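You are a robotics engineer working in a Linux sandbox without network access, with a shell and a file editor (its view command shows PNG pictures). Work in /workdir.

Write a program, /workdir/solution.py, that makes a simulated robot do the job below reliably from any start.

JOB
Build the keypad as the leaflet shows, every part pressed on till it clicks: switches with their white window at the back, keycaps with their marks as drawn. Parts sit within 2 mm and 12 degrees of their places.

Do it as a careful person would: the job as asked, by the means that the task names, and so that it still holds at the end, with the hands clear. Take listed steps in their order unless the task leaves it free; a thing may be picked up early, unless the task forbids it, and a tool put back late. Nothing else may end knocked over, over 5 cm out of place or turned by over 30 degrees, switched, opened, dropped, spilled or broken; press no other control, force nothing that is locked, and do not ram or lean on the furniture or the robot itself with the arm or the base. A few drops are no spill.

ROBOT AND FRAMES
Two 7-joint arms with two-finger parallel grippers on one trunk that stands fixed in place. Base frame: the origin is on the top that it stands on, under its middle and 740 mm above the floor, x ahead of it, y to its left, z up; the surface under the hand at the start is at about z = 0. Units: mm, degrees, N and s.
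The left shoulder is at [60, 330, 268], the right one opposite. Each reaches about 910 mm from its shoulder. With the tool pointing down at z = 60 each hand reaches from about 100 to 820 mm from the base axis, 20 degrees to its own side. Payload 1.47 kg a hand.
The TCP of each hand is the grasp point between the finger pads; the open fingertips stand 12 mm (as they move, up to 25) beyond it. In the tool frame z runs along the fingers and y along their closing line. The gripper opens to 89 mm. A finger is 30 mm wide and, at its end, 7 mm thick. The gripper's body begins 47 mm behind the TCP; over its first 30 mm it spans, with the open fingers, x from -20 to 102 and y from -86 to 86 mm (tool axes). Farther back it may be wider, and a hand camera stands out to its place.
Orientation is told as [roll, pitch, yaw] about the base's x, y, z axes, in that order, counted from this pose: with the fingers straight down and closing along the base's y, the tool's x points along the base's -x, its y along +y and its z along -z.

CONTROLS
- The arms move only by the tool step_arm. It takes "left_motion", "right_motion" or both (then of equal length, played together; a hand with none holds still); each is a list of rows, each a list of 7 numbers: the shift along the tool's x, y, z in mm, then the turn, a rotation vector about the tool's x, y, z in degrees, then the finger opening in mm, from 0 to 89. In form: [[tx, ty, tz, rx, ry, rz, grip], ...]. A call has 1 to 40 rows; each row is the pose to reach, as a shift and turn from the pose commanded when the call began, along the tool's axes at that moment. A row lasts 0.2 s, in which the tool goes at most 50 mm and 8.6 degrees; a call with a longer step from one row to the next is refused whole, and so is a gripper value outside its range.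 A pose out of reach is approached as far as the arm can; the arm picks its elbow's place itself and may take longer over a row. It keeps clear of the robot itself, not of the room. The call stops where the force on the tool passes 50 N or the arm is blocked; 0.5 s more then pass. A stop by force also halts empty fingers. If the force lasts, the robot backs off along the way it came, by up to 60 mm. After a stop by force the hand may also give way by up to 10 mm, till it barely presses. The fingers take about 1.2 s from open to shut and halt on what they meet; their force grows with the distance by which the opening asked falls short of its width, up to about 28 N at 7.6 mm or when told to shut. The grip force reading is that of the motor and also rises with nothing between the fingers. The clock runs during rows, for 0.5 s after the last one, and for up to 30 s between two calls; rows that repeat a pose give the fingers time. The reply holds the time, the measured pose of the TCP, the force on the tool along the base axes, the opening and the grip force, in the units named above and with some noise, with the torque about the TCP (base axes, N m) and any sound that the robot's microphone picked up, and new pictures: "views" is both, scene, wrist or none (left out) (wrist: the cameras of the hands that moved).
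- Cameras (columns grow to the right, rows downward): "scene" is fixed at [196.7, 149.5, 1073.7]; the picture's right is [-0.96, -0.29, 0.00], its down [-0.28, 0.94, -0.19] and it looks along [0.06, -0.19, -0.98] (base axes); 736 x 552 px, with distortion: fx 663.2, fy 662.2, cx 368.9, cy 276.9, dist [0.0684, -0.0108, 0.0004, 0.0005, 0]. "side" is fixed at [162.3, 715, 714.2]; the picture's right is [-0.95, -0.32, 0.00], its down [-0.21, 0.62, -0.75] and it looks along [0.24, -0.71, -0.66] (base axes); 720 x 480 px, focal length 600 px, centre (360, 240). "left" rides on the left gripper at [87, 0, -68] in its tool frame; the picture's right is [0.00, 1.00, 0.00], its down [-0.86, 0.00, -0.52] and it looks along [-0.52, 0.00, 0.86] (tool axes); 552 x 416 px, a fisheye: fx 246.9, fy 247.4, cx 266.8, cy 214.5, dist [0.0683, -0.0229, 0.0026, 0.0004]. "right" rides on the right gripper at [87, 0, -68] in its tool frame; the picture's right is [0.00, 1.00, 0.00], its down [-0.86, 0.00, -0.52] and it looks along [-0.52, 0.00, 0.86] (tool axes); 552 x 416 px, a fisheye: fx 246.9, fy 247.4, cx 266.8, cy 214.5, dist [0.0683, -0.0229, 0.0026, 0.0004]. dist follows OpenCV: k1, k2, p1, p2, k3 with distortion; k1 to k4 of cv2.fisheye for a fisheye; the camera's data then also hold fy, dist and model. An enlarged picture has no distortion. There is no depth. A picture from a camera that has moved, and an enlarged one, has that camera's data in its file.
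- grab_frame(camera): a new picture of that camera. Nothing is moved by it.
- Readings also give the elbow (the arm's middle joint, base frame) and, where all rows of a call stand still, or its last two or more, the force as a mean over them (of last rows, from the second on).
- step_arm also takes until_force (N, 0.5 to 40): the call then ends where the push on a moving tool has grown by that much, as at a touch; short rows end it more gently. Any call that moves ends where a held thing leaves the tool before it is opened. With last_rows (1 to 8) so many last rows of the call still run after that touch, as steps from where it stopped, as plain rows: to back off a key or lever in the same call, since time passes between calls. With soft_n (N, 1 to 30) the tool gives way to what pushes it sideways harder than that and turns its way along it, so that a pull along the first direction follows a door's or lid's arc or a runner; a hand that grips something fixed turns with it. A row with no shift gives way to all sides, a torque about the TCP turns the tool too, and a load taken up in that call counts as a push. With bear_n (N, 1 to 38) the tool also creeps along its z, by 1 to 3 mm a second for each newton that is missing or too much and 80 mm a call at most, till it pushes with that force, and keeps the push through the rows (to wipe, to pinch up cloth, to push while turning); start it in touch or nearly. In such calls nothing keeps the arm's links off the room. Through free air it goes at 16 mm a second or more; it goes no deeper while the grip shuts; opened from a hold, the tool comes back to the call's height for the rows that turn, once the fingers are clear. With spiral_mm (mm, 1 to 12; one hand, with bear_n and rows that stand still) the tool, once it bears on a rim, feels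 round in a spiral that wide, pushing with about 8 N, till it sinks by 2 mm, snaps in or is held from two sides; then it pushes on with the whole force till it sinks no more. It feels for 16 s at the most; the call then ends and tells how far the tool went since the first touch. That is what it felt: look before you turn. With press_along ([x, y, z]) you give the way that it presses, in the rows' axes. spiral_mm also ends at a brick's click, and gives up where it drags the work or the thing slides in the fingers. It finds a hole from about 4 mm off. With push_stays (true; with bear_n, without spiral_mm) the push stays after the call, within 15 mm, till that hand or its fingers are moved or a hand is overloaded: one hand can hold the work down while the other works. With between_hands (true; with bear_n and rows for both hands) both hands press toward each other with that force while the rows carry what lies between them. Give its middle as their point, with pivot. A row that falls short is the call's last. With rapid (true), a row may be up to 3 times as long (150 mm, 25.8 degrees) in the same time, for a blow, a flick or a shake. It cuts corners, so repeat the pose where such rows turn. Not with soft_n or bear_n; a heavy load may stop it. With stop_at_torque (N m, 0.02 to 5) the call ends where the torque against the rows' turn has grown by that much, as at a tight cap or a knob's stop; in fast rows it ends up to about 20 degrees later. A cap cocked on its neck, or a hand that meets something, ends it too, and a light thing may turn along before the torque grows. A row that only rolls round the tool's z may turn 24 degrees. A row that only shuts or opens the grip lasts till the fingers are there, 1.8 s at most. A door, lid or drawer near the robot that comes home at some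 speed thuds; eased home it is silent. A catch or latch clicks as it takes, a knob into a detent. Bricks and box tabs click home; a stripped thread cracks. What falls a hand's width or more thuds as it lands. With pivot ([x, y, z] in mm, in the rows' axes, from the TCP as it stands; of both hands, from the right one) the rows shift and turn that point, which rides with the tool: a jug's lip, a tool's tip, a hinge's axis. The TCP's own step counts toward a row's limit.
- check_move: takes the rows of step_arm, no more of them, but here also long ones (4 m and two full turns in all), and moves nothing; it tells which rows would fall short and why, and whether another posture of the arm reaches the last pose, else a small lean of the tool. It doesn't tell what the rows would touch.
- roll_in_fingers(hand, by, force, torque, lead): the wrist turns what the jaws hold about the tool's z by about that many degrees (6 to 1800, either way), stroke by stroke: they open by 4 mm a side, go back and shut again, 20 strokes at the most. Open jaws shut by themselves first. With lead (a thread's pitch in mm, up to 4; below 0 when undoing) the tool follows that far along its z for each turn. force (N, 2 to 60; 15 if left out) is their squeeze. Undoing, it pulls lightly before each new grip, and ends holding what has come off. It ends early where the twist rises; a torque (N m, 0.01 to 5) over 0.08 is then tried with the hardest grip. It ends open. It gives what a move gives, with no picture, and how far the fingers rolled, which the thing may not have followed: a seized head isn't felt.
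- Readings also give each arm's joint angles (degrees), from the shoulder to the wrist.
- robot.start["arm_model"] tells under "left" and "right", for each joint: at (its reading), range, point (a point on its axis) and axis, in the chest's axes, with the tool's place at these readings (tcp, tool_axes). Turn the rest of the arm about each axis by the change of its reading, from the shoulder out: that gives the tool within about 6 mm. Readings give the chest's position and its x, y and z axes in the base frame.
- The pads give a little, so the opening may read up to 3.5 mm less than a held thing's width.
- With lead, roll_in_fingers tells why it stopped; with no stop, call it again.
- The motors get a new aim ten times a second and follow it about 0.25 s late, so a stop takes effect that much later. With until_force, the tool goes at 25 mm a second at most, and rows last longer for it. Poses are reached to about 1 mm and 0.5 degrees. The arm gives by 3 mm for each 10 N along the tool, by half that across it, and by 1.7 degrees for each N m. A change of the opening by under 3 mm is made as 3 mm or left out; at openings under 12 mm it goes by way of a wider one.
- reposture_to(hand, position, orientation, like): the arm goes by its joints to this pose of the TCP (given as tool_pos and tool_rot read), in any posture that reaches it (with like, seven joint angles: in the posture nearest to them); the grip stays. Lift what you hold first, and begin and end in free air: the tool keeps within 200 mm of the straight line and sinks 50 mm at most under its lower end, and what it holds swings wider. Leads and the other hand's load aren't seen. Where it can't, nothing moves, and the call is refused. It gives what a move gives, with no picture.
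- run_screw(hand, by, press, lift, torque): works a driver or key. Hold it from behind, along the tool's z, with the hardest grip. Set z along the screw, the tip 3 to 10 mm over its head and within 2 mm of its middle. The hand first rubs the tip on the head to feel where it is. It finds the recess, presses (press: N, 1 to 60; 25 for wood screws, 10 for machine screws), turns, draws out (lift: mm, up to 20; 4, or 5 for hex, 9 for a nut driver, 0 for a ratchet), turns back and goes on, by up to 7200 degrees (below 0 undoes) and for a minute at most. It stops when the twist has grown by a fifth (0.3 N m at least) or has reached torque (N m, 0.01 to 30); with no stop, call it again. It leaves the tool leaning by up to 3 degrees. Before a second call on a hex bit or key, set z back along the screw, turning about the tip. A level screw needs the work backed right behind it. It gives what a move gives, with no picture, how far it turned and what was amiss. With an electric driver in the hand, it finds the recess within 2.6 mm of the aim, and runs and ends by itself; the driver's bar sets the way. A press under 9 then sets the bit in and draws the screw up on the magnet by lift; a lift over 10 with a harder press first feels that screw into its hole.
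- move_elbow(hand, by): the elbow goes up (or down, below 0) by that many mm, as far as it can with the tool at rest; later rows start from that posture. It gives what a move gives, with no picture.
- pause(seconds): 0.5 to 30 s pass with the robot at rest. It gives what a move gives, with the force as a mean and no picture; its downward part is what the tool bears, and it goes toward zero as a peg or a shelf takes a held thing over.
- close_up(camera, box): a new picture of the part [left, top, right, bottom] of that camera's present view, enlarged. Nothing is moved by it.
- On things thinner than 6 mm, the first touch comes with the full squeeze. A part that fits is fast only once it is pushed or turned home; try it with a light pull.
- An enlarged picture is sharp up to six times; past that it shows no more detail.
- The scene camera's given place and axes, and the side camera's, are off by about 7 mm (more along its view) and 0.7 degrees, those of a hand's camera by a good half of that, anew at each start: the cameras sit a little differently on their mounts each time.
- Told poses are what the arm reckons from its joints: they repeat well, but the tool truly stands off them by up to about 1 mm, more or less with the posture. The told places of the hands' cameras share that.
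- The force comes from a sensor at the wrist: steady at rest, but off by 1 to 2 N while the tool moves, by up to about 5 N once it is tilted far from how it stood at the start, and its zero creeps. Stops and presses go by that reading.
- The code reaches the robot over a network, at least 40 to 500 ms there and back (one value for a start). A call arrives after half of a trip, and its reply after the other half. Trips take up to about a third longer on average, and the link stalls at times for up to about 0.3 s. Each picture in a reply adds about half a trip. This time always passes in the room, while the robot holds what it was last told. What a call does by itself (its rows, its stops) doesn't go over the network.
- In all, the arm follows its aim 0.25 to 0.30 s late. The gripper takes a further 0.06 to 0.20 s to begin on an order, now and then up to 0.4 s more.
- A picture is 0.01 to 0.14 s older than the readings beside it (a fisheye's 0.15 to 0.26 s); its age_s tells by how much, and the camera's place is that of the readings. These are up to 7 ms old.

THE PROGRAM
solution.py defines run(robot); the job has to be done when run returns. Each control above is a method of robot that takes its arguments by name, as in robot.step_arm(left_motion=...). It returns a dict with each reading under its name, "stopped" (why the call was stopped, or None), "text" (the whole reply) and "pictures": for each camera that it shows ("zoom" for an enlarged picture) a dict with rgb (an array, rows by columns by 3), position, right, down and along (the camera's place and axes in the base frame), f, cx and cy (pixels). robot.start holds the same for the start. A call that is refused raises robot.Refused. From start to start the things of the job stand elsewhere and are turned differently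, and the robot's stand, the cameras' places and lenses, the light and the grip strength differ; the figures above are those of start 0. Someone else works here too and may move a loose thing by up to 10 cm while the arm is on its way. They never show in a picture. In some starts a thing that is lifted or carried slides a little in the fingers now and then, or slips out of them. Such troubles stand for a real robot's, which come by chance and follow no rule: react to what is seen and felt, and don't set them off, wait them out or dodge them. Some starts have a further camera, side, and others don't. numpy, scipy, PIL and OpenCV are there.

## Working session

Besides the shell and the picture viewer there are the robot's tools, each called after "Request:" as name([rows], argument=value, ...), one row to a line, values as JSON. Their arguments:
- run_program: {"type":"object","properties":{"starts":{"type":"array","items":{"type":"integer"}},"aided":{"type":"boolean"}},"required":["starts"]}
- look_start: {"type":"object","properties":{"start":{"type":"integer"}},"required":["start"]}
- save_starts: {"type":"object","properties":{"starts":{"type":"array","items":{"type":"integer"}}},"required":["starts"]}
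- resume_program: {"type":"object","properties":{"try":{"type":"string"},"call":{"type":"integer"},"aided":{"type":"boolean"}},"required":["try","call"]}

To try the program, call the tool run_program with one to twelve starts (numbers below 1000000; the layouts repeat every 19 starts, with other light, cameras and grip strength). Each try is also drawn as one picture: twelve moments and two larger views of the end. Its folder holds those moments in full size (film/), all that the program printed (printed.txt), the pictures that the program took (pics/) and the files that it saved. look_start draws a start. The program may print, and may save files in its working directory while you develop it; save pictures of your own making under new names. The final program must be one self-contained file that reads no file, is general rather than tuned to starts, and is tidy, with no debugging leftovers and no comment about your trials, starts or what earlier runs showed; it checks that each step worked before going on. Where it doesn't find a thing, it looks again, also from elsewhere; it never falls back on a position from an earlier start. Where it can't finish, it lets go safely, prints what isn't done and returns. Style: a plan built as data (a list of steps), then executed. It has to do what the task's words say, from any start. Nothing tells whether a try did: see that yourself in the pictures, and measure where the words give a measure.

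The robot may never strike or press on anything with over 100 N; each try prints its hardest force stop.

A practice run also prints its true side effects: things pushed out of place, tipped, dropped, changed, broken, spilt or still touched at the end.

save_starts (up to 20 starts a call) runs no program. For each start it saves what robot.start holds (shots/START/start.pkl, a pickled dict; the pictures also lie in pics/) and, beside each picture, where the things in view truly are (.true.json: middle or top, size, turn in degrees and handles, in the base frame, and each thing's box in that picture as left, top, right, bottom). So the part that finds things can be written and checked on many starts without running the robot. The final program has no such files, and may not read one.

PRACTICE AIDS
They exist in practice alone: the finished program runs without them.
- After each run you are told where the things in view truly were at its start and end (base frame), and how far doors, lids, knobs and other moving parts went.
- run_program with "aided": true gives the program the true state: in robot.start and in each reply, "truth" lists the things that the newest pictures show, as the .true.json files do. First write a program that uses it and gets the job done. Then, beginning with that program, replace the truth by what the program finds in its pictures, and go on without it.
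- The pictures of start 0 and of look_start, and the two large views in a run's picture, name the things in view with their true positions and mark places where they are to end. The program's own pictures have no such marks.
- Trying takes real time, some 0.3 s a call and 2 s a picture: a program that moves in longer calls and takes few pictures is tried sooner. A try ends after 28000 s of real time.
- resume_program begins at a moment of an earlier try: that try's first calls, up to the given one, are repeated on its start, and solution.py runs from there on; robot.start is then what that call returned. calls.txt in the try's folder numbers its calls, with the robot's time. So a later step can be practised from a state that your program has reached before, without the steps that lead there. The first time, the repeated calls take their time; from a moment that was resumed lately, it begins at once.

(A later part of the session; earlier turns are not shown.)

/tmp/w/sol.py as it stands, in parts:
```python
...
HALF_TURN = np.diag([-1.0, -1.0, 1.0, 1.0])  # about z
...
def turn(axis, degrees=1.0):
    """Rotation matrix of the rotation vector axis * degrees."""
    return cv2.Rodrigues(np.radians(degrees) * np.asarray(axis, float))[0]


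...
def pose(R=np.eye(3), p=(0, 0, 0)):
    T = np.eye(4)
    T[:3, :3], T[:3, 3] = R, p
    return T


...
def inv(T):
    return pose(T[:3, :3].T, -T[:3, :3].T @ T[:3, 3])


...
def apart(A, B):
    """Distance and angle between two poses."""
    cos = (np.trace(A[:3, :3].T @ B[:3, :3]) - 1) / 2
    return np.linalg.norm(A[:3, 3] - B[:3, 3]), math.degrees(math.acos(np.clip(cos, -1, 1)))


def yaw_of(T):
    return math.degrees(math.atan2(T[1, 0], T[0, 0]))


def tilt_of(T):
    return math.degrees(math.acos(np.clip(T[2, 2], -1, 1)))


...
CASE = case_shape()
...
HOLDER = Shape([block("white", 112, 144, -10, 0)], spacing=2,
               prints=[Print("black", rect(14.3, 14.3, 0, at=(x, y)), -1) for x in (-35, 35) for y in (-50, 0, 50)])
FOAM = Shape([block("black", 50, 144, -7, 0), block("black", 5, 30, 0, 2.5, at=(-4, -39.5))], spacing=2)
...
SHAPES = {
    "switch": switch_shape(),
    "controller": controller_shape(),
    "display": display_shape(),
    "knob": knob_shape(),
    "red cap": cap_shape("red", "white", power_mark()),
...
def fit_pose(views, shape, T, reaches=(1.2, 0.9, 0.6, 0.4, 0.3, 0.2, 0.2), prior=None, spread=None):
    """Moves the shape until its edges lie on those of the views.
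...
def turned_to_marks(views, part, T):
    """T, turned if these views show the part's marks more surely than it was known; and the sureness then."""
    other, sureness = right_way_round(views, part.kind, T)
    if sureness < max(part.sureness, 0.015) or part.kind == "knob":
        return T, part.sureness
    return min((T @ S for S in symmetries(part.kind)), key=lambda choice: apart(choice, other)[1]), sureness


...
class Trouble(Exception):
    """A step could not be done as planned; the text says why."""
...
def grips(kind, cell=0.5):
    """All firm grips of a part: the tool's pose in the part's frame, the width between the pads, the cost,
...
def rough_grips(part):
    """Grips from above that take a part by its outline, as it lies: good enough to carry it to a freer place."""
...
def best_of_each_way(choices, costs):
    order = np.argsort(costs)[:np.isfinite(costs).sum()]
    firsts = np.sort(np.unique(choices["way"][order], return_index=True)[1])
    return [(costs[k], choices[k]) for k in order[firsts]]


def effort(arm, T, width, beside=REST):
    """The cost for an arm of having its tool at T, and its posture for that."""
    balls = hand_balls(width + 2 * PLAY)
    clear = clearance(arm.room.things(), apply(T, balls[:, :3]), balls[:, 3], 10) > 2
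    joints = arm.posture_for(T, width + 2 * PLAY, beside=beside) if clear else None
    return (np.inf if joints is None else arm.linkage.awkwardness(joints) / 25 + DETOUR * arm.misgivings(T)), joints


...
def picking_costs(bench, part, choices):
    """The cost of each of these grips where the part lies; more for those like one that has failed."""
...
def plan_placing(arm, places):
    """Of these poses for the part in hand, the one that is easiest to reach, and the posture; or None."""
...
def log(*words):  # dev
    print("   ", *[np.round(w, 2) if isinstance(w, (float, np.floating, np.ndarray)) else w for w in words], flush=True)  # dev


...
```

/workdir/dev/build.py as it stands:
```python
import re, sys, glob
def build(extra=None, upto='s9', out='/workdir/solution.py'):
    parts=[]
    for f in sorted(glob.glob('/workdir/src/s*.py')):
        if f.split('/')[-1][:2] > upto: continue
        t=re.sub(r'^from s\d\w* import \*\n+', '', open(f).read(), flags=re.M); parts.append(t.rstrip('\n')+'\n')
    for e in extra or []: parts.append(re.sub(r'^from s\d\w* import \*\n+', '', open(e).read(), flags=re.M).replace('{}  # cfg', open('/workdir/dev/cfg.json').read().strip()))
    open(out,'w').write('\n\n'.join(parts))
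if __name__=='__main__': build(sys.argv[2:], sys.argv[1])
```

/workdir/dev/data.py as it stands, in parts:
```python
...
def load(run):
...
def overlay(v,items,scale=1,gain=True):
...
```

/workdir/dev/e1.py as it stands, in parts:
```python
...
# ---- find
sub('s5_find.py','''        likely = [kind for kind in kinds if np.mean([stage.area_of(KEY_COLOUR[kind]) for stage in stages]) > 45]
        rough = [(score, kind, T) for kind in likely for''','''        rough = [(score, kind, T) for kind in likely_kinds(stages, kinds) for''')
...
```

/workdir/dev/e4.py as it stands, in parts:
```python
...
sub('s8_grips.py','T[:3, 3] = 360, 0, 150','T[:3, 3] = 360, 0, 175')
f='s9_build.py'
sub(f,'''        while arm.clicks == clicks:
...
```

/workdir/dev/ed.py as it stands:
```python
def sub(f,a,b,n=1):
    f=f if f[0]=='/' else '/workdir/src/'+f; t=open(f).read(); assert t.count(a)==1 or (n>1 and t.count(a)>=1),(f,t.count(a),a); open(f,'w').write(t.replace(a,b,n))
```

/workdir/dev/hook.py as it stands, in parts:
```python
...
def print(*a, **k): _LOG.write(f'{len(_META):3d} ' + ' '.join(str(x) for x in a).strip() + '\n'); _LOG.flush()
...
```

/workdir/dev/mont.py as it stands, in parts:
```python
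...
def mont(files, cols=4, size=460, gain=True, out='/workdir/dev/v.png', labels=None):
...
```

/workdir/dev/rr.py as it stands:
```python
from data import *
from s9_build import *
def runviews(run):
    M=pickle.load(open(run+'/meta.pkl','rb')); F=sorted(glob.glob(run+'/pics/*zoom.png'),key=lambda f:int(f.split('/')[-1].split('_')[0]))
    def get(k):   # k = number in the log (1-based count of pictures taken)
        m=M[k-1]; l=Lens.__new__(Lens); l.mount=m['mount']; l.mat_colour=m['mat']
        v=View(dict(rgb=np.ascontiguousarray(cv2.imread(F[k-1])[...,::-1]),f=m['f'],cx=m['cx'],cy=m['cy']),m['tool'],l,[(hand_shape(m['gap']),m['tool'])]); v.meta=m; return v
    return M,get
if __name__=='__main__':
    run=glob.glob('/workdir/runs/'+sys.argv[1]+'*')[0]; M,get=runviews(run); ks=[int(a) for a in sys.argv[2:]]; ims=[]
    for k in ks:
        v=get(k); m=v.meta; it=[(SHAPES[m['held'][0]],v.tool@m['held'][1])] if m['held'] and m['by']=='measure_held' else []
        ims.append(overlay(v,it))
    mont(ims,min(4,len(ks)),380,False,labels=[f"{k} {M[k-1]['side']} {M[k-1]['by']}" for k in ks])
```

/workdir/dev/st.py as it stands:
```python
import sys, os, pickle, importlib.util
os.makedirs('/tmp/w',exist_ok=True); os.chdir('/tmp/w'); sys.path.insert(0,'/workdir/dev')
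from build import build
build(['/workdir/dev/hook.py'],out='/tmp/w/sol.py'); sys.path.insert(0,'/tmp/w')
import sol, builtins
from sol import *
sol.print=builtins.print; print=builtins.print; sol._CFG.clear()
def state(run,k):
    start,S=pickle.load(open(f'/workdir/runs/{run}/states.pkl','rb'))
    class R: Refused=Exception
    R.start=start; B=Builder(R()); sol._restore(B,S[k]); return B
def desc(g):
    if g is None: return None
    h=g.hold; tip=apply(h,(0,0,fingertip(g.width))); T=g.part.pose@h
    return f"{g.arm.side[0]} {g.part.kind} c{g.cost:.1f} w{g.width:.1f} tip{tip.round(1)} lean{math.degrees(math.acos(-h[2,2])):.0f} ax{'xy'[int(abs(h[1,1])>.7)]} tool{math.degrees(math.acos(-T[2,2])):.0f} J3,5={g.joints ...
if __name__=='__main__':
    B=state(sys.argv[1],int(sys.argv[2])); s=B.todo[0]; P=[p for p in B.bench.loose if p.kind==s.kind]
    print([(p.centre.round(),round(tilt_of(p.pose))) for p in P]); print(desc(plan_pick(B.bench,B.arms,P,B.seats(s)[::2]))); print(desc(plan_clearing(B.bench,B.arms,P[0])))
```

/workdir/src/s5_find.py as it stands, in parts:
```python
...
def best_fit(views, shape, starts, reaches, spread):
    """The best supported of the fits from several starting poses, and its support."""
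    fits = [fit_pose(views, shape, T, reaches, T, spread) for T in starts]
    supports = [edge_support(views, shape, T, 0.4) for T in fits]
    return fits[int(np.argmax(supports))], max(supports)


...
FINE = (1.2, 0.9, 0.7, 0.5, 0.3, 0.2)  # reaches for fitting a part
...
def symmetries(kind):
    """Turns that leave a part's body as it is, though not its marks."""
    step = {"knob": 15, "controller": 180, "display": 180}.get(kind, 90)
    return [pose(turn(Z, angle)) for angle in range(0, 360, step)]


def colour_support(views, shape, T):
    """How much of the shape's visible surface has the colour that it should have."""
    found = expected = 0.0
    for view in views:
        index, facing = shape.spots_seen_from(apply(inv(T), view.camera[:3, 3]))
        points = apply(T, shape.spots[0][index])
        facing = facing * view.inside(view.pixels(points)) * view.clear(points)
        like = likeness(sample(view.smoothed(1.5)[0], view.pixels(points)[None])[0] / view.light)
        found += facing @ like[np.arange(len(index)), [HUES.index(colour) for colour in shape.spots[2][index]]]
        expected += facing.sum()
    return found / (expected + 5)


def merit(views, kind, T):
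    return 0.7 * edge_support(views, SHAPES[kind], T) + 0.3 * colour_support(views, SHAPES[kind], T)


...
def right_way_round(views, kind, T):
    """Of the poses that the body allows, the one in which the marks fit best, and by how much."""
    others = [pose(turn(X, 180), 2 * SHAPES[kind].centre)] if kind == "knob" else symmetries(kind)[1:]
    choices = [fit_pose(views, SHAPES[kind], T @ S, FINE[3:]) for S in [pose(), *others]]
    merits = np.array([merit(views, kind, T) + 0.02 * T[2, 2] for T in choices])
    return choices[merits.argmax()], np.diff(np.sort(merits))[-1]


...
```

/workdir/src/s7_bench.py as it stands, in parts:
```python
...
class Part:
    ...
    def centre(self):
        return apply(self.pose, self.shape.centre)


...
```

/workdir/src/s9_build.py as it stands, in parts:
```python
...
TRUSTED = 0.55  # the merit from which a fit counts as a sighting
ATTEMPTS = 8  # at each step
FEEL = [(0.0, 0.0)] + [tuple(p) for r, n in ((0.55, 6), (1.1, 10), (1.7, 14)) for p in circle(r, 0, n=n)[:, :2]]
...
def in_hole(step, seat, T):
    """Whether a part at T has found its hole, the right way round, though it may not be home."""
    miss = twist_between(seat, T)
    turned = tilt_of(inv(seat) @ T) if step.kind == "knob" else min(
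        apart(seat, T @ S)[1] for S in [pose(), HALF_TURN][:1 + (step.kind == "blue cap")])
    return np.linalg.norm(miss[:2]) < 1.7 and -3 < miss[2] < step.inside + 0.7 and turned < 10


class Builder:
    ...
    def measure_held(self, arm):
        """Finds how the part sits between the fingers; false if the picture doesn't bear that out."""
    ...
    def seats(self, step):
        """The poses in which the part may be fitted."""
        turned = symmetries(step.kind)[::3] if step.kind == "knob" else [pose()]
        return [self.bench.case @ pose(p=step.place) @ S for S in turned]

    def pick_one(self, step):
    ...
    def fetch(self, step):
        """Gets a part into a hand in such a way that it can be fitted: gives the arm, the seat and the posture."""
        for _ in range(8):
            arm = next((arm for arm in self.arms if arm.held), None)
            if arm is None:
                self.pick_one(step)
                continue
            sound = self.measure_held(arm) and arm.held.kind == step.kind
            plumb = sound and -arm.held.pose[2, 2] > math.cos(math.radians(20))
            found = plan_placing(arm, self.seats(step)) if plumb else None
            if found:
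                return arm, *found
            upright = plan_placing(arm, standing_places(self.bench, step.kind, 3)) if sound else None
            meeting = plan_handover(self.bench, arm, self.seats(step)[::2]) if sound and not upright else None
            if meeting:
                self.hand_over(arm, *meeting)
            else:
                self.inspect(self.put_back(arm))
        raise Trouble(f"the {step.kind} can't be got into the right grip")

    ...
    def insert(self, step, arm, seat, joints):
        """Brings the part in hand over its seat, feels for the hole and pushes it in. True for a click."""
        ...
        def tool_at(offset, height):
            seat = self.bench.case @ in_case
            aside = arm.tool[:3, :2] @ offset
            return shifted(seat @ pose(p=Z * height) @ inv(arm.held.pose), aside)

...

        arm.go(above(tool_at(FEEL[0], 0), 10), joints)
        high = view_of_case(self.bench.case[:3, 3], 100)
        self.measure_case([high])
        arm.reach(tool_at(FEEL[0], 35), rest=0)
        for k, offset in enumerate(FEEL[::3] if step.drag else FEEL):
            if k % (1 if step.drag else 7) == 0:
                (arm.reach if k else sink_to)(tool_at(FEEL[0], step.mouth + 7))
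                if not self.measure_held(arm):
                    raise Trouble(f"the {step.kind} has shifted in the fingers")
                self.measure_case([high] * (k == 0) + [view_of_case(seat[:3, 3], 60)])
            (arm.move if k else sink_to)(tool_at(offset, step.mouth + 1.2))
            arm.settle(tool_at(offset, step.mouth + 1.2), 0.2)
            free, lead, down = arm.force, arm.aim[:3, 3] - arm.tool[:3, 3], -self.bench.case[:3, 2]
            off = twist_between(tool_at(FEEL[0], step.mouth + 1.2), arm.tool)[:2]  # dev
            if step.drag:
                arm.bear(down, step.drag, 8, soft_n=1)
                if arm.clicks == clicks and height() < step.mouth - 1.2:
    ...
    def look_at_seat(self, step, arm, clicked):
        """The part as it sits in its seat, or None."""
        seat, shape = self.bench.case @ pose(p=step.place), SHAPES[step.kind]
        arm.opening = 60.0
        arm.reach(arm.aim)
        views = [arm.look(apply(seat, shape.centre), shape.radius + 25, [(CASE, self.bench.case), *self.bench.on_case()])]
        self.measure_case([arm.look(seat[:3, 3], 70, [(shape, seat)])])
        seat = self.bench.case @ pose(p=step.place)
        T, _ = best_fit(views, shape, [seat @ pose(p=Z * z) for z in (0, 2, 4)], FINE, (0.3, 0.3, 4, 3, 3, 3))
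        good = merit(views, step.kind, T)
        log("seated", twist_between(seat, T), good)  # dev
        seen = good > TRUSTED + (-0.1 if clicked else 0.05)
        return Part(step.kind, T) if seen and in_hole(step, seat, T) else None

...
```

View /workdir/dev/v.png

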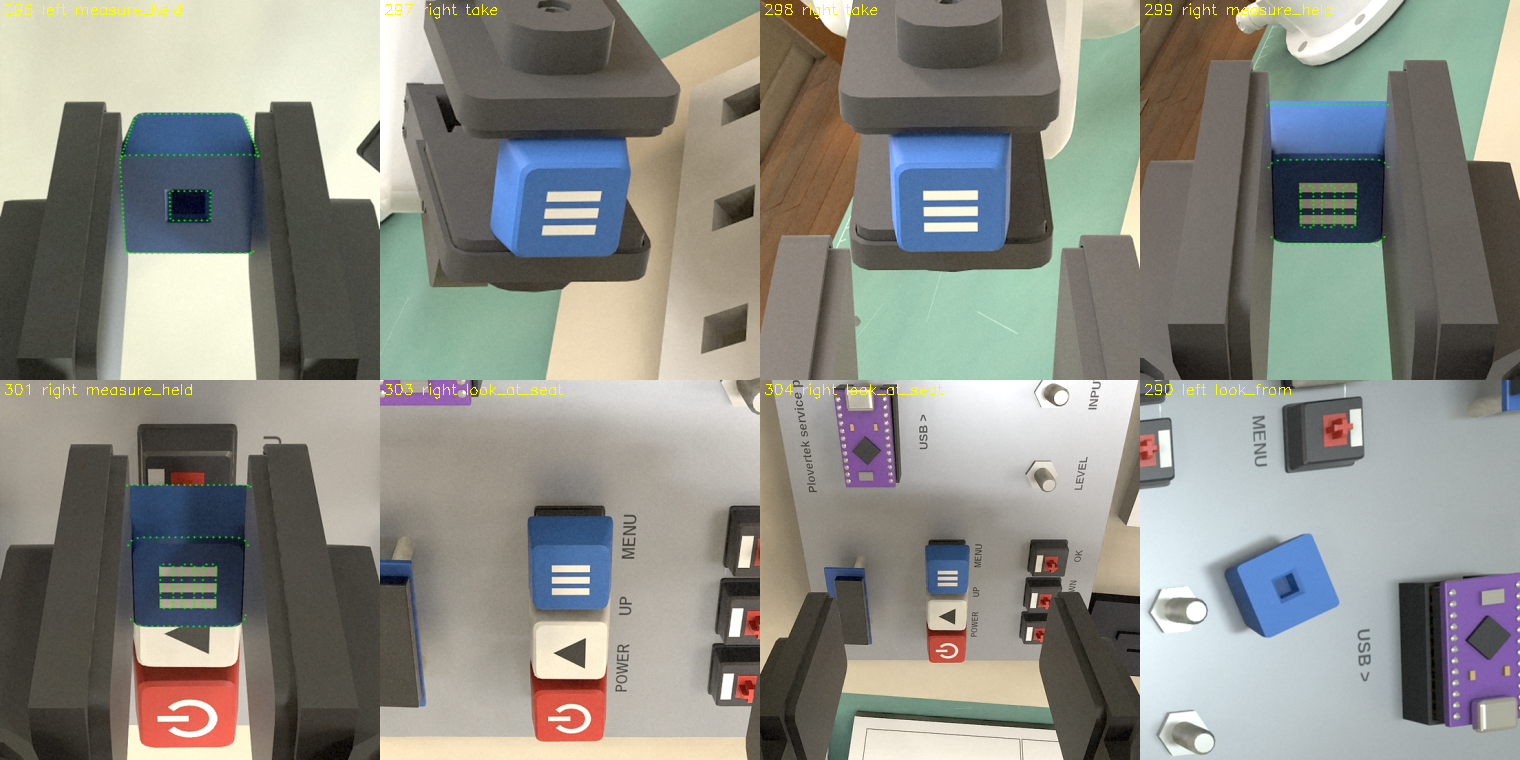

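```bash
cd /workdir; cat > dev/sure.py <<'E'
import glob,re,collections,numpy as np
D=collections.defaultdict(list)
for f in sorted(glob.glob('/workdir/runs/03[0-9]_*/log.txt')):
    for l in open(f):
        m=re.match(r'\s*\d+ inspect \d \[.*?\] (\w+(?: cap)?) ([\d.]+) ([\d.]+) \[.*?\] ([\d.]+)',l)
        if m and float(m[2])>0.55: D[m[1],'up' if float(m[4])<20 else 'down' if float(m[4])>150 else 'side'].append(float(m[3]))
for k in sorted(D): v=np.array(D[k]); print(k,len(v),np.percentile(v,[0,5,25,50,100]).round(2))
E
python dev/sure.py; cat src/s6_arm.py | sed -n 215,502p
```

```text
('blue cap', 'down') 2 [0. 0. 0. 0. 0.]
('blue cap', 'side') 4 [0. 0. 0. 0. 0.]
('blue cap', 'up') 10 [0. 0. 0. 0. 0.]
('controller', 'down') 3 [0.01 0.01 0.01 0.01 0.01]
('controller', 'side') 4 [0.16 0.16 0.17 0.18 0.19]
('controller', 'up') 14 [0.16 0.16 0.18 0.19 0.24]
('display', 'side') 16 [0.25 0.26 0.27 0.29 0.37]
('display', 'up') 3 [0.33 0.33 0.34 0.36 0.37]
('green cap', 'down') 1 [0. 0. 0. 0. 0.]
('green cap', 'side') 4 [0.   0.   0.02 0.08 0.13]
('green cap', 'up') 11 [0.14 0.14 0.14 0.14 0.15]
('grey cap', 'down') 2 [0. 0. 0. 0. 0.]
('grey cap', 'side') 29 [0.   0.   0.   0.   0.01]
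('grey cap', 'up') 21 [0.1  0.1  0.1  0.1  0.11]
('knob', 'side') 2 [0.19 0.19 0.19 0.2  0.2 ]
('knob', 'up') 30 [0.1  0.11 0.11 0.12 0.17]
('red cap', 'side') 1 [0.03 0.03 0.03 0.03 0.03]
('red cap', 'up') 13 [0.13 0.13 0.13 0.13 0.14]
('switch', 'side') 34 [0.   0.04 0.04 0.05 0.08]
('switch', 'up') 86 [0.06 0.07 0.07 0.08 0.09]
('white cap', 'side') 4 [0.   0.   0.   0.   0.02]
('white cap', 'up') 12 [0.1  0.1  0.1  0.1  0.11]
('yellow cap', 'side') 3 [0.01 0.02 0.05 0.09 0.1 ]
('yellow cap', 'up') 11 [0.1  0.1  0.1  0.1  0.12]
        links = self.motions(joints)
        hand = np.vstack([hand_balls(opening), [(0, s * (opening / 2 + 4), 8, 22) for s in (-1, 1)]])
        middles = placed(links[LINKS[:, 0] - 1], self.middles[:, None])[:, 0]
        return np.vstack([middles, apply(links[-1] @ self.tool, hand[:, :3])]), np.r_[LINKS[:, 4], hand[:, 3]]


def tool_pose(reading, side):
    R = Rotation.from_euler("xyz", reading[side + "_tool_rot"], degrees=True).as_matrix()
    return pose(R @ DOWN, reading[side + "_tool_pos"])


class Lens:
    """A hand's fisheye camera. Its mount is its pose on the tool: as told at first, then as calibrated."""

    def __init__(self, picture, tool):
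        axes = Rotation.from_matrix(np.array([picture["right"], picture["down"], picture["along"]], float).T)
        self.mount = inv(tool) @ pose(axes.as_matrix(), picture["position"])
        self.f, self.dist = np.array([picture["f"], picture["fy"]]), picture["dist"]
        self.middle, self.size = np.array([picture["cx"], picture["cy"]]), np.array(picture["rgb"].shape[1::-1])
        self.mat_colour = None

    def window(self, tool, point, radius):
        """The box of the fisheye picture that holds a ball round that point."""
        q = apply(inv(tool @ self.mount), point)
        angle = math.atan2(math.hypot(q[0], q[1]), q[2])
        bent = angle * (1 + sum(k * angle ** (2 * n + 2) for n, k in enumerate(self.dist)))
        half = np.clip(self.f[0] * radius / np.linalg.norm(q), 12, self.size[1] / 2 - 1)
        middle = np.clip(self.middle + self.f * bent * unit(q[:2]), half, self.size - 1 - half)
        return [int(round(v)) for v in (*(middle - half), *(middle + half))]


class Arm:
    """One arm with its gripper and camera."""

    def __init__(self, robot, side, room):
        self.robot, self.side, self.room, self.other = robot, side, room, None
        self.linkage = Linkage(robot.start, side)
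        self.read(robot.start)
        self.lens = Lens(robot.start.get("pictures", robot.start)[side], self.tool)
        self.aim, self.opening, self.clicks = self.tool, min(self.gap, 89.0), 0
        self.held = None  # the part between the fingers, posed in the tool frame
        self.trail, self.dead_ends = [], []  # the postures on its last way; tool poses to which it found none

    def read(self, reply):
        self.tool, self.joints = tool_pose(reply, self.side), np.array(reply[self.side + "_joint angles"], float)
        self.force = np.array(reply.get(self.side + "_mean force", reply[self.side + "_force"]), float)
        self.gap = float(reply[self.side + "_finger_gap"])

    def took(self, reply, aim):
        """Takes in a move's reply; true if the move ran to its end."""
        self.read(reply)
        self.clicks += bool(re.search(r"heard.*(snap|click)", reply["text"]))
        self.aim = self.tool if reply["stopped"] or aim is None else aim
        if self.held and (f"({self.side} hand): the held thing left" in reply["text"] or self.gap < 1):
            kind, self.held = self.held.kind, None
            self.room.falls.append(self.tool[:3, 3])
            raise Trouble(f"the {kind} slipped out of the {self.side} hand")
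        return not reply["stopped"]

    def follow(self, poses, **options):
        rows = [[*twist_between(self.aim, T).tolist(), float(self.opening)] for T in poses]
        return self.took(self.robot.step_arm(**{self.side + "_motion": rows}, **options), poses[-1])

    def move(self, T, step=30.0, rest=1, **options):
        """Goes straight to T, by that many mm a row; true if nothing stopped it."""
        start, way = self.aim, twist_between(self.aim, T)
        count = min(40 - rest, max(1, math.ceil(max(np.linalg.norm(way[:3]) / step, np.linalg.norm(way[3:]) / 7))))
        return self.follow([twisted(start, way * (k + 1) / count) for k in range(count)] + [T] * rest, **options)

    def reach(self, T, rest=1):
        """Goes straight to T through what should be free air."""
        if not self.move(T, rest=rest):
            raise Trouble(f"the {self.side} hand was stopped at {self.tool[:3, 3].round()}")

    def settle(self, T, within=0.3, tries=5):
        """Comes as near to T as the joints' steps allow."""
        for _ in range(tries):
            miss = T[:3, 3] - self.tool[:3, 3]
            if np.linalg.norm(miss @ T[:3, :3] * (1, 1, 0.7)) < within:
                return
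            self.move(pose(T[:3, :3], self.aim[:3, 3] + miss * (0.6 if np.linalg.norm(miss) < 1 else 1.0)))

    def bear(self, along, newtons, rows, **options):
        """Pushes in that direction with so many newtons, for that many rows."""
        motion = {self.side + "_motion": [[0.0] * 6 + [float(self.opening)]] * rows}
        along = (along @ self.tool[:3, :3]).tolist()
        self.took(self.robot.step_arm(**motion, bear_n=newtons, press_along=along, **options), None)

    def set_fingers(self, opening):
        self.opening = opening
        self.follow([self.aim])

    def look(self, point, radius, blockers=()):
        """An enlarged picture of the ball round that point."""
        picture = self.robot.close_up(camera=self.side, box=self.lens.window(self.tool, point, radius))
        return View(picture["pictures"]["zoom"], self.tool, self.lens, [(hand_shape(self.gap), self.tool), *blockers])

    def room_at(self, postures, opening, boxes, beside, fingers=True):
        """The least room that these postures leave to the boxes, and to the other arm in the posture beside."""
        middles, radii = zip(*[self.linkage.balls(joints, opening) for joints in postures])
        count = None if fingers else -2
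        middles, radii = np.array(middles)[:, :count], radii[0][:count]
        others, sizes = self.other.linkage.balls(beside, self.other.gap)
        gaps = np.linalg.norm(middles[:, :, None] - others[:count], axis=-1) - radii[:, None] - sizes[:count]
        return min(clearance(boxes + [self.other.linkage.foot], middles, radii).min(), gaps.min() - 5,
                   clearance([self.linkage.foot], middles[:, 10:], radii[10:]).min() - 5)

    def posture_for(self, T, opening, plain=False, beside=REST):
        """A posture that reaches T, and above it, with room to spare; or None.

        A plain one has its elbow up, and the straight way to it from high over the bench is open."""
        walls, postures = self.room.walls(), self.linkage.postures(T)
        if plain:
            postures = postures[(np.abs(postures[:, [0, 2, 4]]) < (100, 35, 110)).all(1)]
        for joints in postures[:48:3]:
            middles, radii = self.linkage.balls(joints, opening)
            if min(self.room_at([joints], opening, walls, beside, fingers=False),
                   clearance(self.room.things(), middles[:len(LINKS)], radii[:len(LINKS)])) > ARM_ROOM:
                raised = self.linkage.solve(above(T), joints)
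                if raised is not None and self.room_at([raised], opening, walls, beside, fingers=False) > ARM_ROOM:
                    way = between(np.r_[HIGH, raised[6]], raised)
                    if not plain or self.room_at(way, opening, [POST, LITTER], beside, fingers=False) > ARM_ROOM:
                        return joints
        return None

    def reaches(self, T, joints, beside):
        """Whether a posture near these joints reaches T, and above it, with room to spare."""
        postures = [self.linkage.solve(goal, joints) for goal in (T, above(T))]
        boxes = self.room.walls() + self.room.things()
        return all(p is not None for p in postures) and self.room_at(postures, self.opening, boxes, beside) > ARM_ROOM

    def route(self, start, end, refusals, at_least):
        """Postures, the last of them end, between which the joints can go straight; or None.

        If the straight way is barred, clear paths grow from both ends toward postures drawn by lot until they meet."""
        boxes, beside = self.room.walls() + self.room.things() + [LITTER], self.other.joints
        least = min(ARM_ROOM, self.room_at([start, end], self.gap, boxes, beside)) - 3

        def clear(a, b):
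            return self.room_at(between(a, b), self.gap, boxes, beside) > least

        if least < at_least:
            return None
        if refusals < 2 and clear(start, end):
            return [end]
        high, trees = np.r_[HIGH, (start[6] + end[6]) / 2], ([[start]], [[end]])
        vias = [np.r_[HIGH, angle] for angle in (high[6], start[6], end[6]) if refusals < 4]
        vias += [high + LOT.uniform() ** 0.5 * (near - high) + LOT.normal(0, LOT.uniform(5, 25), 7)
                 for near in ((start + end) / 2, start, end) * 50]
        for via in (via for via in vias if self.linkage.spare(via) > 3):
            paths = [min(tree, key=lambda path: np.abs(path[-1] - via).sum() + 40 * len(path)) for tree in trees]
            joined = [clear(path[-1], via) for path in paths]
            if all(joined):
                return paths[0][1:] + [via] + paths[1][::-1]
            for tree, path in itertools.compress(zip(trees, paths), joined):
                tree.append(path + [via])
        return None

    def pieces(self, start, end, careful):
        """Postures that cut a swing into pieces in which the tool keeps near a line.

        Where the wrist straightens or turns over they are short, so that the robot has no other way to choose."""
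        careful = careful or min(start[5], end[5]) < 25 or max(abs(start[4]), abs(end[4])) > 100
        least = math.ceil(np.abs(end - start).max() / 25 + 0.01) if careful else 1
        for count in range(least, least + 8):
            places = np.array([self.linkage.forward(joints)[0][:3, 3] for joints in np.linspace(start, end, 2 * count + 1)])
            first, halfway, last = places[:-1:2], places[1::2], places[2::2]
            if (np.linalg.norm((first + last) / 2 - halfway, axis=1).max() < 120
                    and (np.minimum(first, last) - halfway)[:, 2].max() < 25):
                break
        return np.linspace(start, end, count + 1)[1:]

    def swing(self, end, careful):
        """Moves the joints straight to that posture. False if the robot finds no way, or takes another posture."""
        for joints in self.pieces(self.joints, end, careful):
            T = self.linkage.forward(joints)[0]
            angles = Rotation.from_matrix(T[:3, :3] @ DOWN).as_euler("xyz", degrees=True)
            before = self.joints  # dev
            try:
                reply = self.robot.reposture_to(hand=self.side, position=T[:3, 3].tolist(),
                                                orientation=angles.tolist(), like=joints.tolist())
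            except self.robot.Refused:
                print("    refused", self.side, before.round(), joints.round())  # dev
                return False
            if not self.took(reply, T):
                raise Trouble(f"the {self.side} arm was stopped on its way: {reply['stopped']}")
            if np.abs(self.joints - joints).max() > 20: print("    deviates", self.side, before.round(), joints.round(), self.joints.round())  # dev
            if np.abs(self.joints - joints)[3:].max() > 45:
                return False
        return True

    def rise(self, extra=0.0):
        T = above(self.aim, extra)
        if T[2, 3] > self.aim[2, 3] + 3:
            self.move(T, rest=0)

    def retreat(self):
        """Goes back the way that it last came."""
        trail, self.trail = self.trail, []
        for posture in reversed(trail):
            if not self.swing(posture, True):
                break

    def travel(self, T, joints):
        """Goes through free air to T in about that posture, or to above T if T is low."""
        self.rise()
        refusals = 0
        for attempt, extra in enumerate((0, 60, 130, 0, 60, 0)):
            if attempt == 3:
                self.retreat()
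            start = self.linkage.solve(above(self.aim, extra), self.joints) if extra else self.joints
            end = self.linkage.solve(above(T, extra), joints)
            stops = None if start is None or end is None else self.route(start, end, refusals, 3 if extra else -np.inf)
            if stops:
                self.rise(extra)
                trail, self.trail = [self.joints, *stops], []
                if all(self.swing(posture, refusals > 0) for posture in stops):
                    self.trail = trail
                    if extra:
                        self.reach(above(T), rest=0)
                    return
                refusals += 1
        self.dead_ends.append(T)
        raise Trouble(f"the {self.side} arm finds no clear way to {T[:3, 3].round()}")

    def misgivings(self, T):
        """How often the arm has failed to get to about that pose."""
        return sum(distance < 110 and angle < 40 for distance, angle in (apart(T, other) for other in self.dead_ends))

    @property
    def parked(self):
        return np.abs(REST - self.joints).max() < 3

    def park(self):
        """Gets out of the other arm's way."""
        if not self.parked:
            self.travel(self.linkage.forward(REST)[0], REST)

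    def go(self, T, joints, alone=True):
        """Comes to rest at T. If it is to be alone there, the other arm makes way first."""
        if alone:
            self.other.park()
        self.travel(T, joints)
        self.reach(T)

    def look_from(self, places, point, radius, blockers=()):
        """Pictures of the ball round that point from those of the places that it can get to."""
        views = []
        for place in filter(None, places):
            try:
                self.opening = self.opening if self.held else 89.0
                self.go(*place)
                views.append(self.look(point, radius, blockers))
            except Trouble as trouble:
                print(f"A view is left out: {trouble}.")
        return views

    def vantage(self, point, eyes, near, yaws=None, tilts=(0, 25, -20), radius=10.0):
        """Of the tool poses that put the camera at one of the eyes, the one closest to near, and its posture.

        The view stays free of the fingers for radius degrees round the point."""
        yaws = yaw_of(near) + 180 + np.arange(0, 360, 45) if yaws is None else yaws
        choices = []
        for yaw, tilt in itertools.product(yaws, tilts):
            R = turn(Z, yaw) @ DOWN @ turn(Y, tilt)
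            for eye in eyes:
                T = pose(R, eye - R @ self.lens.mount[:3, 3])
                right, down, along = apply(inv(T @ self.lens.mount), point)
                if abs(right) < 0.6 * along and radius - 46 < math.degrees(math.atan2(down, along)) < 12 - radius:
                    distance, angle = apart(T, near)
                    choices.append((distance + 2 * angle + abs(tilt) + 400 * self.misgivings(T), len(choices), T))
        for _, _, T in sorted(choices):
            joints = self.posture_for(T, 89.0, plain=True) if above(T)[2, 3] < T[2, 3] + 25 else None
            if joints is not None:
                return T, joints
        return None

    def vantages_round(self, point, start=0.0, distance=205.0):
        """Up to three places that show the point from different sides."""
        ways = [turn(Z, start + a) @ turn(Y, b) @ Z for b in (30, 15, 42) for a in range(0, 360, 45)]
        places, used = [], []
        for count, alike, farther in [(8, 0.76, 0)] * 3 + [(16, 0.88, 0)] * 2 + [(24, 0.88, 50)] * 2:
            eyes = [point + (distance + farther) * way for way in ways[:count] if all(way @ u < alike for u in used)]
            found = self.vantage(point, eyes, places[-1][0] if places else self.tool) if len(places) < 3 else None
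            if found:
                places.append(found)
                used.append(unit((found[0] @ self.lens.mount)[:3, 3] - point))
        return places
```

```bash
cd /workdir; cat > /tmp/e.py <<'E'
import sys; sys.path.insert(0,'/workdir/dev')
from ed import sub
sub('s5_find.py','''def colour_support(''','''def twins(kind):
    """Turns that leave a part as it is, marks and all."""
    return symmetries(kind)[::{"knob": 3, "blue cap": 2}.get(kind, 4)]


def colour_support(''')
sub('s5_find.py','''    others = [pose(turn(X, 180), 2 * SHAPES[kind].centre)] if kind == "knob" else symmetries(kind)[1:]
    choices = [fit_pose(views, SHAPES[kind], T @ S, FINE[3:]) for S in [pose(), *others]]
''','''    unlike = symmetries(kind)[:len(symmetries(kind)) // len(twins(kind))]
    unlike = [pose(), pose(turn(X, 180), 2 * SHAPES[kind].centre)] if kind == "knob" else unlike
    choices = [fit_pose(views, SHAPES[kind], T @ S, FINE[3:]) for S in unlike]
''')
sub('s9_build.py','''    turned = tilt_of(inv(seat) @ T) if step.kind == "knob" else min(
        apart(seat, T @ S)[1] for S in [pose(), HALF_TURN][:1 + (step.kind == "blue cap")])
''','''    turned = tilt_of(inv(seat) @ T) if step.kind == "knob" else min(apart(seat, T @ S)[1] for S in twins(step.kind))
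''')
sub('s9_build.py','''        turned = symmetries(step.kind)[::3] if step.kind == "knob" else [pose()]
        return [self.bench.case @ pose(p=step.place) @ S for S in turned]
''','''        return [self.bench.case @ pose(p=step.place) @ S for S in twins(step.kind)]
''')
E
python /tmp/e.py; ls runs | tail -32; cat > dev/t_sure.py <<'E'
from rr import *
import collections
D=collections.defaultdict(list)
for run in sorted(glob.glob('/workdir/runs/03[4-7]_*')):
    try: M,get=runviews(run)
    except Exception as e: print(run,e); continue
    last=None
    for k,m in enumerate(M,1):
        if m['by']=='measure_held' and -m['held'][1][2,2]>.93:
            kind=m['held'][0]; last=kind
            if kind=='knob' or (k>1 and M[k-2]['by']=='measure_held'): continue
            v=get(k); T0=v.tool@m['held'][1]; T=fit_pose([v],SHAPES[kind],T0,FINE,T0,(.7,.7,.7,1,1,1))
            o,s=right_way_round([v],kind,T); ang=min(apart(o,T@S)[1] for S in twins(kind))
            D['held',kind].append(s if ang<30 else -s)
            if ang>30 or s<.03: print(run[-12:],k,'held',kind,round(s,3),round(ang),round(merit([v],kind,T),2))
        if m['by']=='look_at_seat' and m['radius']!=70 and last and last!='knob':
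            kind=last; v=get(k); sh=SHAPES[kind]; C=m['case']; v.blockers+=[(CASE,C)]
            seat=pose(C[:3,:3],m['point']-C[:3,:3]@sh.centre)
            T,_=best_fit([v],sh,[seat],FINE,(.3,.3,4,3,3,3))
            o,s=right_way_round([v],kind,T); ang=min(apart(o,T@S)[1] for S in twins(kind))
            D['seat',kind].append(s if ang<30 else -s)
            if ang>30 or s<.03: print(run[-12:],k,'seat',kind,round(s,3),round(ang),round(merit([v],kind,T),2))
for k in sorted(D): v=np.array(D[k]); print(k,len(v),np.percentile(v,[0,5,25,50,100]).round(3))
E
cd dev; time timeout 550 python t_sure.py | tail -70
```

```text
026_start16
026_start2
026_start26
026_start31
026_start5
026_start6
027_start2
028_start2
029_start16
030_start13
030_start14
030_start15
030_start18
030_start6
030_start9
031_start13
031_start14
031_start15
031_start18
031_start6
031_start9
032_start18
033_start9
034_start15
035_start12
035_start15
036_start9
037_start1
037_start10
037_start3
037_start37
037_start4
/034_start15 11 held switch 0.011 179 0.23
/034_start15 13 seat switch 0.002 90 0.41
/034_start15 19 held switch 0.001 1 0.23
/034_start15 21 seat switch 0.005 90 0.41
/workdir/runs/035_start12 [Errno 2] No such file or directory: '/workdir/runs/035_start12/meta.pkl'
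/workdir/runs/035_start15 [Errno 2] No such file or directory: '/workdir/runs/035_start15/meta.pkl'
s/036_start9 26 held switch 0.019 0 0.55
s/037_start1 109 held switch 0.029 1 0.73
s/037_start1 139 held switch 0.012 0 0.71
/037_start10 108 held switch 0.012 2 0.5
s/037_start4 165 held switch 0.028 1 0.78
s/037_start4 299 held blue cap 0.184 90 0.59
s/037_start4 301 held blue cap 0.196 90 0.63
s/037_start4 303 seat blue cap 0.148 90 0.74
('held', 'blue cap') 9 [-0.2  -0.19  0.16  0.17  0.19]
('held', 'controller') 7 [0.18 0.18 0.21 0.24 0.27]
('held', 'display') 6 [0.18 0.19 0.24 0.29 0.29]
('held', 'green cap') 6 [0.1  0.11 0.13 0.14 0.15]
('held', 'grey cap') 5 [0.09 0.09 0.1  0.11 0.11]
('held', 'red cap') 6 [0.1  0.1  0.11 0.12 0.14]
('held', 'switch') 76 [-0.01  0.02  0.04  0.05  0.08]
('held', 'white cap') 8 [0.1  0.1  0.1  0.1  0.12]
('held', 'yellow cap') 8 [0.07 0.07 0.08 0.1  0.14]
('seat', 'blue cap') 3 [-0.15 -0.12  0.    0.15  0.16]
('seat', 'controller') 5 [0.18 0.18 0.19 0.23 0.25]
('seat', 'display') 3 [0.21 0.23 0.3  0.38 0.39]
('seat', 'green cap') 2 [0.13 0.13 0.14 0.14 0.14]
('seat', 'grey cap') 2 [0.09 0.09 0.1  0.1  0.1 ]
('seat', 'red cap') 3 [0.12 0.12 0.12 0.12 0.12]
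('seat', 'switch') 35 [-0.01  0.03  0.07  0.08  0.09]
('seat', 'white cap') 3 [0.1 0.1 0.1 0.1 0.1]
('seat', 'yellow cap') 3 [0.09 0.09 0.09 0.09 0.1 ]
real	0m17.685s
user	0m17.150s
sys	0m0.695s
```

```bash
cd /workdir; cat > /tmp/e.py <<'E'
import sys; sys.path.insert(0,'/workdir/dev')
from ed import sub
sub('s9_build.py','''ATTEMPTS = 8''','''SURE = 0.025  # the sureness from which a part's marks count as read
ATTEMPTS = 8''')
sub('s9_build.py','''            plumb = sound and -arm.held.pose[2, 2] > math.cos(math.radians(20))
            found = plan_placing(arm, self.seats(step)) if plumb else None
''','''            ready = sound and arm.held.sureness > SURE and -arm.held.pose[2, 2] > math.cos(math.radians(20))
            found = plan_placing(arm, self.seats(step)) if ready else None
''')
sub('s9_build.py','''                if not self.measure_held(arm):
                    raise Trouble(f"the {step.kind} has shifted''','''                if not self.measure_held(arm) or apart(arm.tool, tool_at(FEEL[0], 0))[1] > 20:
                    raise Trouble(f"the {step.kind} has shifted''')
sub('s9_build.py','''        good = merit(views, step.kind, T)
        log("seated"''','''        T, _ = turned_to_marks(views, Part(step.kind, T, sureness=2 * SURE), T)
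        good = merit(views, step.kind, T)
        log("seated"''')
E
python /tmp/e.py; W=200 dev/lg 037_start4 'grey|STATE|pick|Trouble|step' 312 400 | head -20;  W=200 dev/lg 037_start3 'display|STATE|pick|Trouble|step|refus' 0 220 | tail -32
```

```text
312 ==== step grey cap (-32.0, -40.9, 7.0)
312 STATE 38 pick_one call 1389 t [2013.2]
312 pick right grey cap [395.76 -167.45 13.21] 0.27 3.36 17.36 [7.5 0. 2.07] [0. 0. -1.]
315 Trouble: TEST let go of the grey cap.
315 STATE 39 take_stock call 1408 t [2038.0]
340 comb [377.57 15.59 30.12] [((0.64), 'grey cap', array([434., -2., 35.])), ((0.64), 'grey cap', array([434., -2., 35.])), ((0.64), 'grey cap', array([434., -2., 35.])), ((0.63), 'grey cap', array([
343 inspect 3 [433.68 -2.43 35.33] grey cap 0.84 0.11 [433.51 -2.64 30.26] 0.31 -150.56
343 ==== step grey cap (-32.0, -40.9, 7.0)
343 STATE 40 pick_one call 1495 t [2201.8]
343 Trouble: no grey cap can be gripped.
343 STATE 41 take_stock call 1495 t [2201.8]
367 inspect 3 [429. 87. 13.] grey cap 0.59 0.0 [425.53 77.7 20.41] 129.26 5.97
370 comb [378.21 15.56 29.49] [((0.7), 'grey cap', array([434., -2., 35.])), ((0.45), 'grey cap', array([353., 85., 25.])), ((0.45), 'grey cap', array([421., -39., 30.])), ((0.45), 'grey cap', array([
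373 inspect 3 [433.6 -2.38 35.4] grey cap 0.86 0.11 [434.04 -2.47 29.75] 0.28 -150.35
373 ==== step grey cap (-32.0, -40.9, 7.0)
373 STATE 42 pick_one call 1591 t [2383.4]
373 Trouble: no grey cap can be gripped.
373 STATE 43 take_stock call 1591 t [2383.4]
395 inspect 3 [430.5 87. 13.] grey cap 0.55 0.0 [431.47 87.27 21.2] 104.47 95.74
398 inspect 3 [397.5 -49.5 13.] grey cap 0.76 0.0 [402.49 -47.44 12.77] 72.43 5.64
137 pick right switch [327.08 -83.38 37.18] 98.9 13.97 13.6 [0. 2.02 -15.] [-0. -1. -0.]
144 STATE 15 insert call 598 t [928.7]
149 ==== step switch (-12.95, -40.9, 0.0)
149 STATE 16 pick_one call 630 t [970.3]
149 pick left switch [257.1 52.07 15.31] 74.05 28.53 14.46 [-6.97 0. 16.5] [-1. 0. -0.]
155 STATE 17 pick_one call 665 t [1024.0]
155 pick left switch [428.86 89.88 15.45] 98.66 10.35 13.6 [-5.98 0. -15.] [-1. 0. -0.]
162 STATE 18 insert call 706 t [1092.4]
167 ==== step display (-32.0, 44.0, 11.2)
167 STATE 19 pick_one call 740 t [1135.5]
167 Trouble: no display can be gripped.
167 STATE 20 take_stock call 740 t [1135.5]
177 ==== step display (-32.0, 44.0, 11.2)
177 STATE 21 pick_one call 772 t [1175.8]
177 Trouble: no display can be gripped.
177 STATE 22 take_stock call 772 t [1175.8]
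187 ==== step display (-32.0, 44.0, 11.2)
187 STATE 23 pick_one call 803 t [1221.7]
187 Trouble: no display can be gripped.
187 STATE 24 take_stock call 803 t [1221.7]
197 ==== step display (-32.0, 44.0, 11.2)
197 STATE 25 pick_one call 834 t [1264.9]
197 Trouble: no display can be gripped.
197 STATE 26 take_stock call 834 t [1264.9]
207 ==== step display (-32.0, 44.0, 11.2)
207 STATE 27 pick_one call 865 t [1312.3]
207 Trouble: no display can be gripped.
207 STATE 28 take_stock call 865 t [1312.3]
217 ==== step display (-32.0, 44.0, 11.2)
217 STATE 29 pick_one call 896 t [1357.6]
217 Trouble: no display can be gripped.
217 STATE 30 take_stock call 896 t [1357.6]
```

```bash
cd /workdir; W=200 dev/lg 037_start3 'inspect.*display|room' 0 220 | head -4; cat > dev/t_d.py <<'E'
from st import *
B=state('037_start3',19); b=B.bench; s=B.todo[0]
P=[p for p in b.loose if p.kind==s.kind]; part=P[0]
print(part.centre,tilt_of(part.pose),yaw_of(part.pose),part.pose[:3,:3].round(2))
print([(p.kind,p.centre.round()) for p in b.loose if np.linalg.norm(p.centre-part.centre)<90],b.lumps, {k.solids[0].colour:(T[:3,3].round(),round(yaw_of(T))) for k,T in b.fixtures.items()}, b.left,b.right,b.far)
ch=grips('display'); here=picking_costs(b,part,ch); print('finite',np.isfinite(here).sum(), 'rough',np.isfinite(picking_costs(b,part,rough_grips(part))).sum())
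for c,g in best_of_each_way(ch,here)[:8]:
    print(round(c,1),g['width'],[[round(effort(a,part.pose@h,g['width'])[0],1) for h in (g['pose'],g['pose']@HALF_TURN)] for a in B.arms], (part.pose@g['pose'])[:3,2].round(2))
E
cd dev; python t_d.py; ls ../runs/037_start3 | head; ls ../runs/037_start3/film
```

```text
 20 room -583.5 607.5 481.5 3 [((0.96), 435.0, 279.0), ((0.94), 200.0, -261.0), ((0.92), 370.0, -260.0), ((0.91), 345.0, -166.0), ((0.84), 266.0, -174.0), ((0.8), 294.0, -138.0), ((0.76), 210.0, -74.0
 34 inspect 3 [273. 138. 13.] display 0.88 0.36 [263.28 144.58 18.12] 0.46 167.32
104 room -583.5 606.0 481.5 3 [((0.95), 435.0, 279.0), ((0.93), 198.0, -262.0), ((0.92), 370.0, -260.0), ((0.9), 324.0, -279.0), ((0.86), 266.0, -174.0), ((0.81), 294.0, -138.0), ((0.76), 160.0, 260.0
134 room -585.0 601.5 481.5 3 [((0.95), 435.0, 278.0), ((0.94), 200.0, -262.0), ((0.92), 370.0, -260.0), ((0.87), 267.0, -176.0), ((0.87), 345.0, -166.0), ((0.8), 294.0, -138.0), ((0.73), 326.0, -279.
[263.29 144.59  16.62] 0.45599102991264623 167.3184677795179 [[-0.98 -0.22 -0.  ]
 [ 0.22 -0.98 -0.01]
 [-0.   -0.01  1.  ]]
[('display', array([263., 145.,  17.]))] [] {'mat': (array([310.,  12.,   8.]), 1), 'white': (array([266., 217.,  18.]), 1), 'black': (array([391., 219.,  15.]), 1)} 601.5 -585.0 481.5
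finite 0 rough 0
calls.txt
film
film.png
log.txt
meta.pkl
pics
printed.txt
solution.py
states.pkl
00_0s.png
01_45s.png
02_96s.png
03_146s.png
04_242s.png
05_340s.png
06_525s.png
07_728s.png
08_903s.png
09_1056s.png
10_1300s.png
11_1463s.png
```

```bash
cd /workdir; for d in runs/*_start3 runs/*_start22; do echo $d; grep -hE "inspect.*display|pick.*display" $d/log.txt 2>/dev/null| cut -c1-200 | head -3; done; cd dev; python rr.py 037_start3 32 33 34 2
```

```text
runs/017_start3
 34 inspect left 3 [273.  136.5  13. ] display 0.86 0.36 [263.34 144.75  17.43] 0.66 167.38
135 pick left display [263.34 144.77  15.94] 0.66 7.46 10.8 [ 0.   -2.5   1.92] [ 0.  0. -1.]
runs/018_start3
runs/019_start3
runs/020_start3
runs/021_start3
 34 inspect 3 [273.  136.5  13. ] display 0.87 0.36 [263.38 144.84  18.05] 0.74 167.36
111 pick left display [263.38 144.86  16.55] 0.74 7.39 10.8 [ 0.   -2.5   1.92] [ 0.  0. -1.]
runs/037_start3
 34 inspect 3 [273. 138.  13.] display 0.88 0.36 [263.28 144.58  18.12] 0.46 167.32
runs/*_start22
```

View /workdir/dev/v.png

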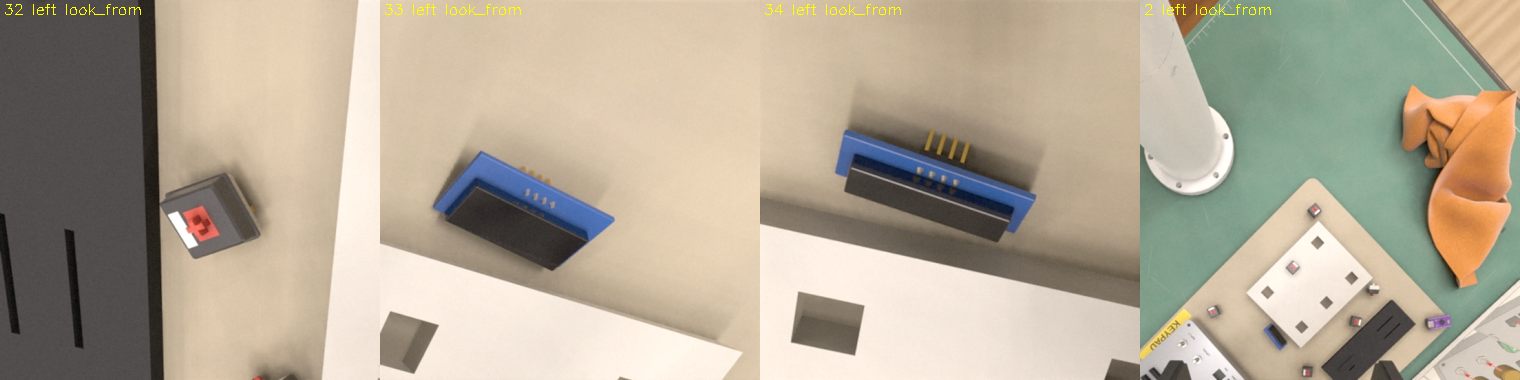

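```bash
cd /workdir; cat > dev/t_d2.py <<'E'
from rr import *
run='/workdir/runs/037_start3'; M,get=runviews(run); S=pickle.load(open(run+'/states.pkl','rb'))[1]
for s in S[:22]: print(s['at'],s['pic'],[None if T is None else (T[:2,3].round(1).tolist(),round(yaw_of(T),1)) for T in s['bench']['fixtures']])
b=S[19]['bench']; d=[p for p in b['loose'] if p['kind']=='display'][0]
mont([overlay(get(k),[(HOLDER,b['fixtures'][1]),(FOAM,b['fixtures'][2]),(SHAPES['display'],d['pose'])]) for k in (2,3,33,34)],4,380,False)
E
cd dev; python t_d2.py | uniq -f2
```

```text
take_stock 0 [None, None, None]
pick_one 67 [([310.2, 13.4], 1.1), ([266.4, 217.6], 1.1), ([391.4, 220.1], 1.1)]
pick_one 107 [([310.5, 12.3], 1.0), ([267.0, 216.7], 1.1), ([392.1, 219.0], 1.2)]
pick_one 137 [([309.9, 12.5], 1.1), ([266.3, 216.6], 1.1), ([391.4, 219.0], 1.1)]
pick_one 177 [([310.9, 12.1], 1.0), ([267.5, 216.7], 1.1), ([392.3, 219.1], 1.3)]
```

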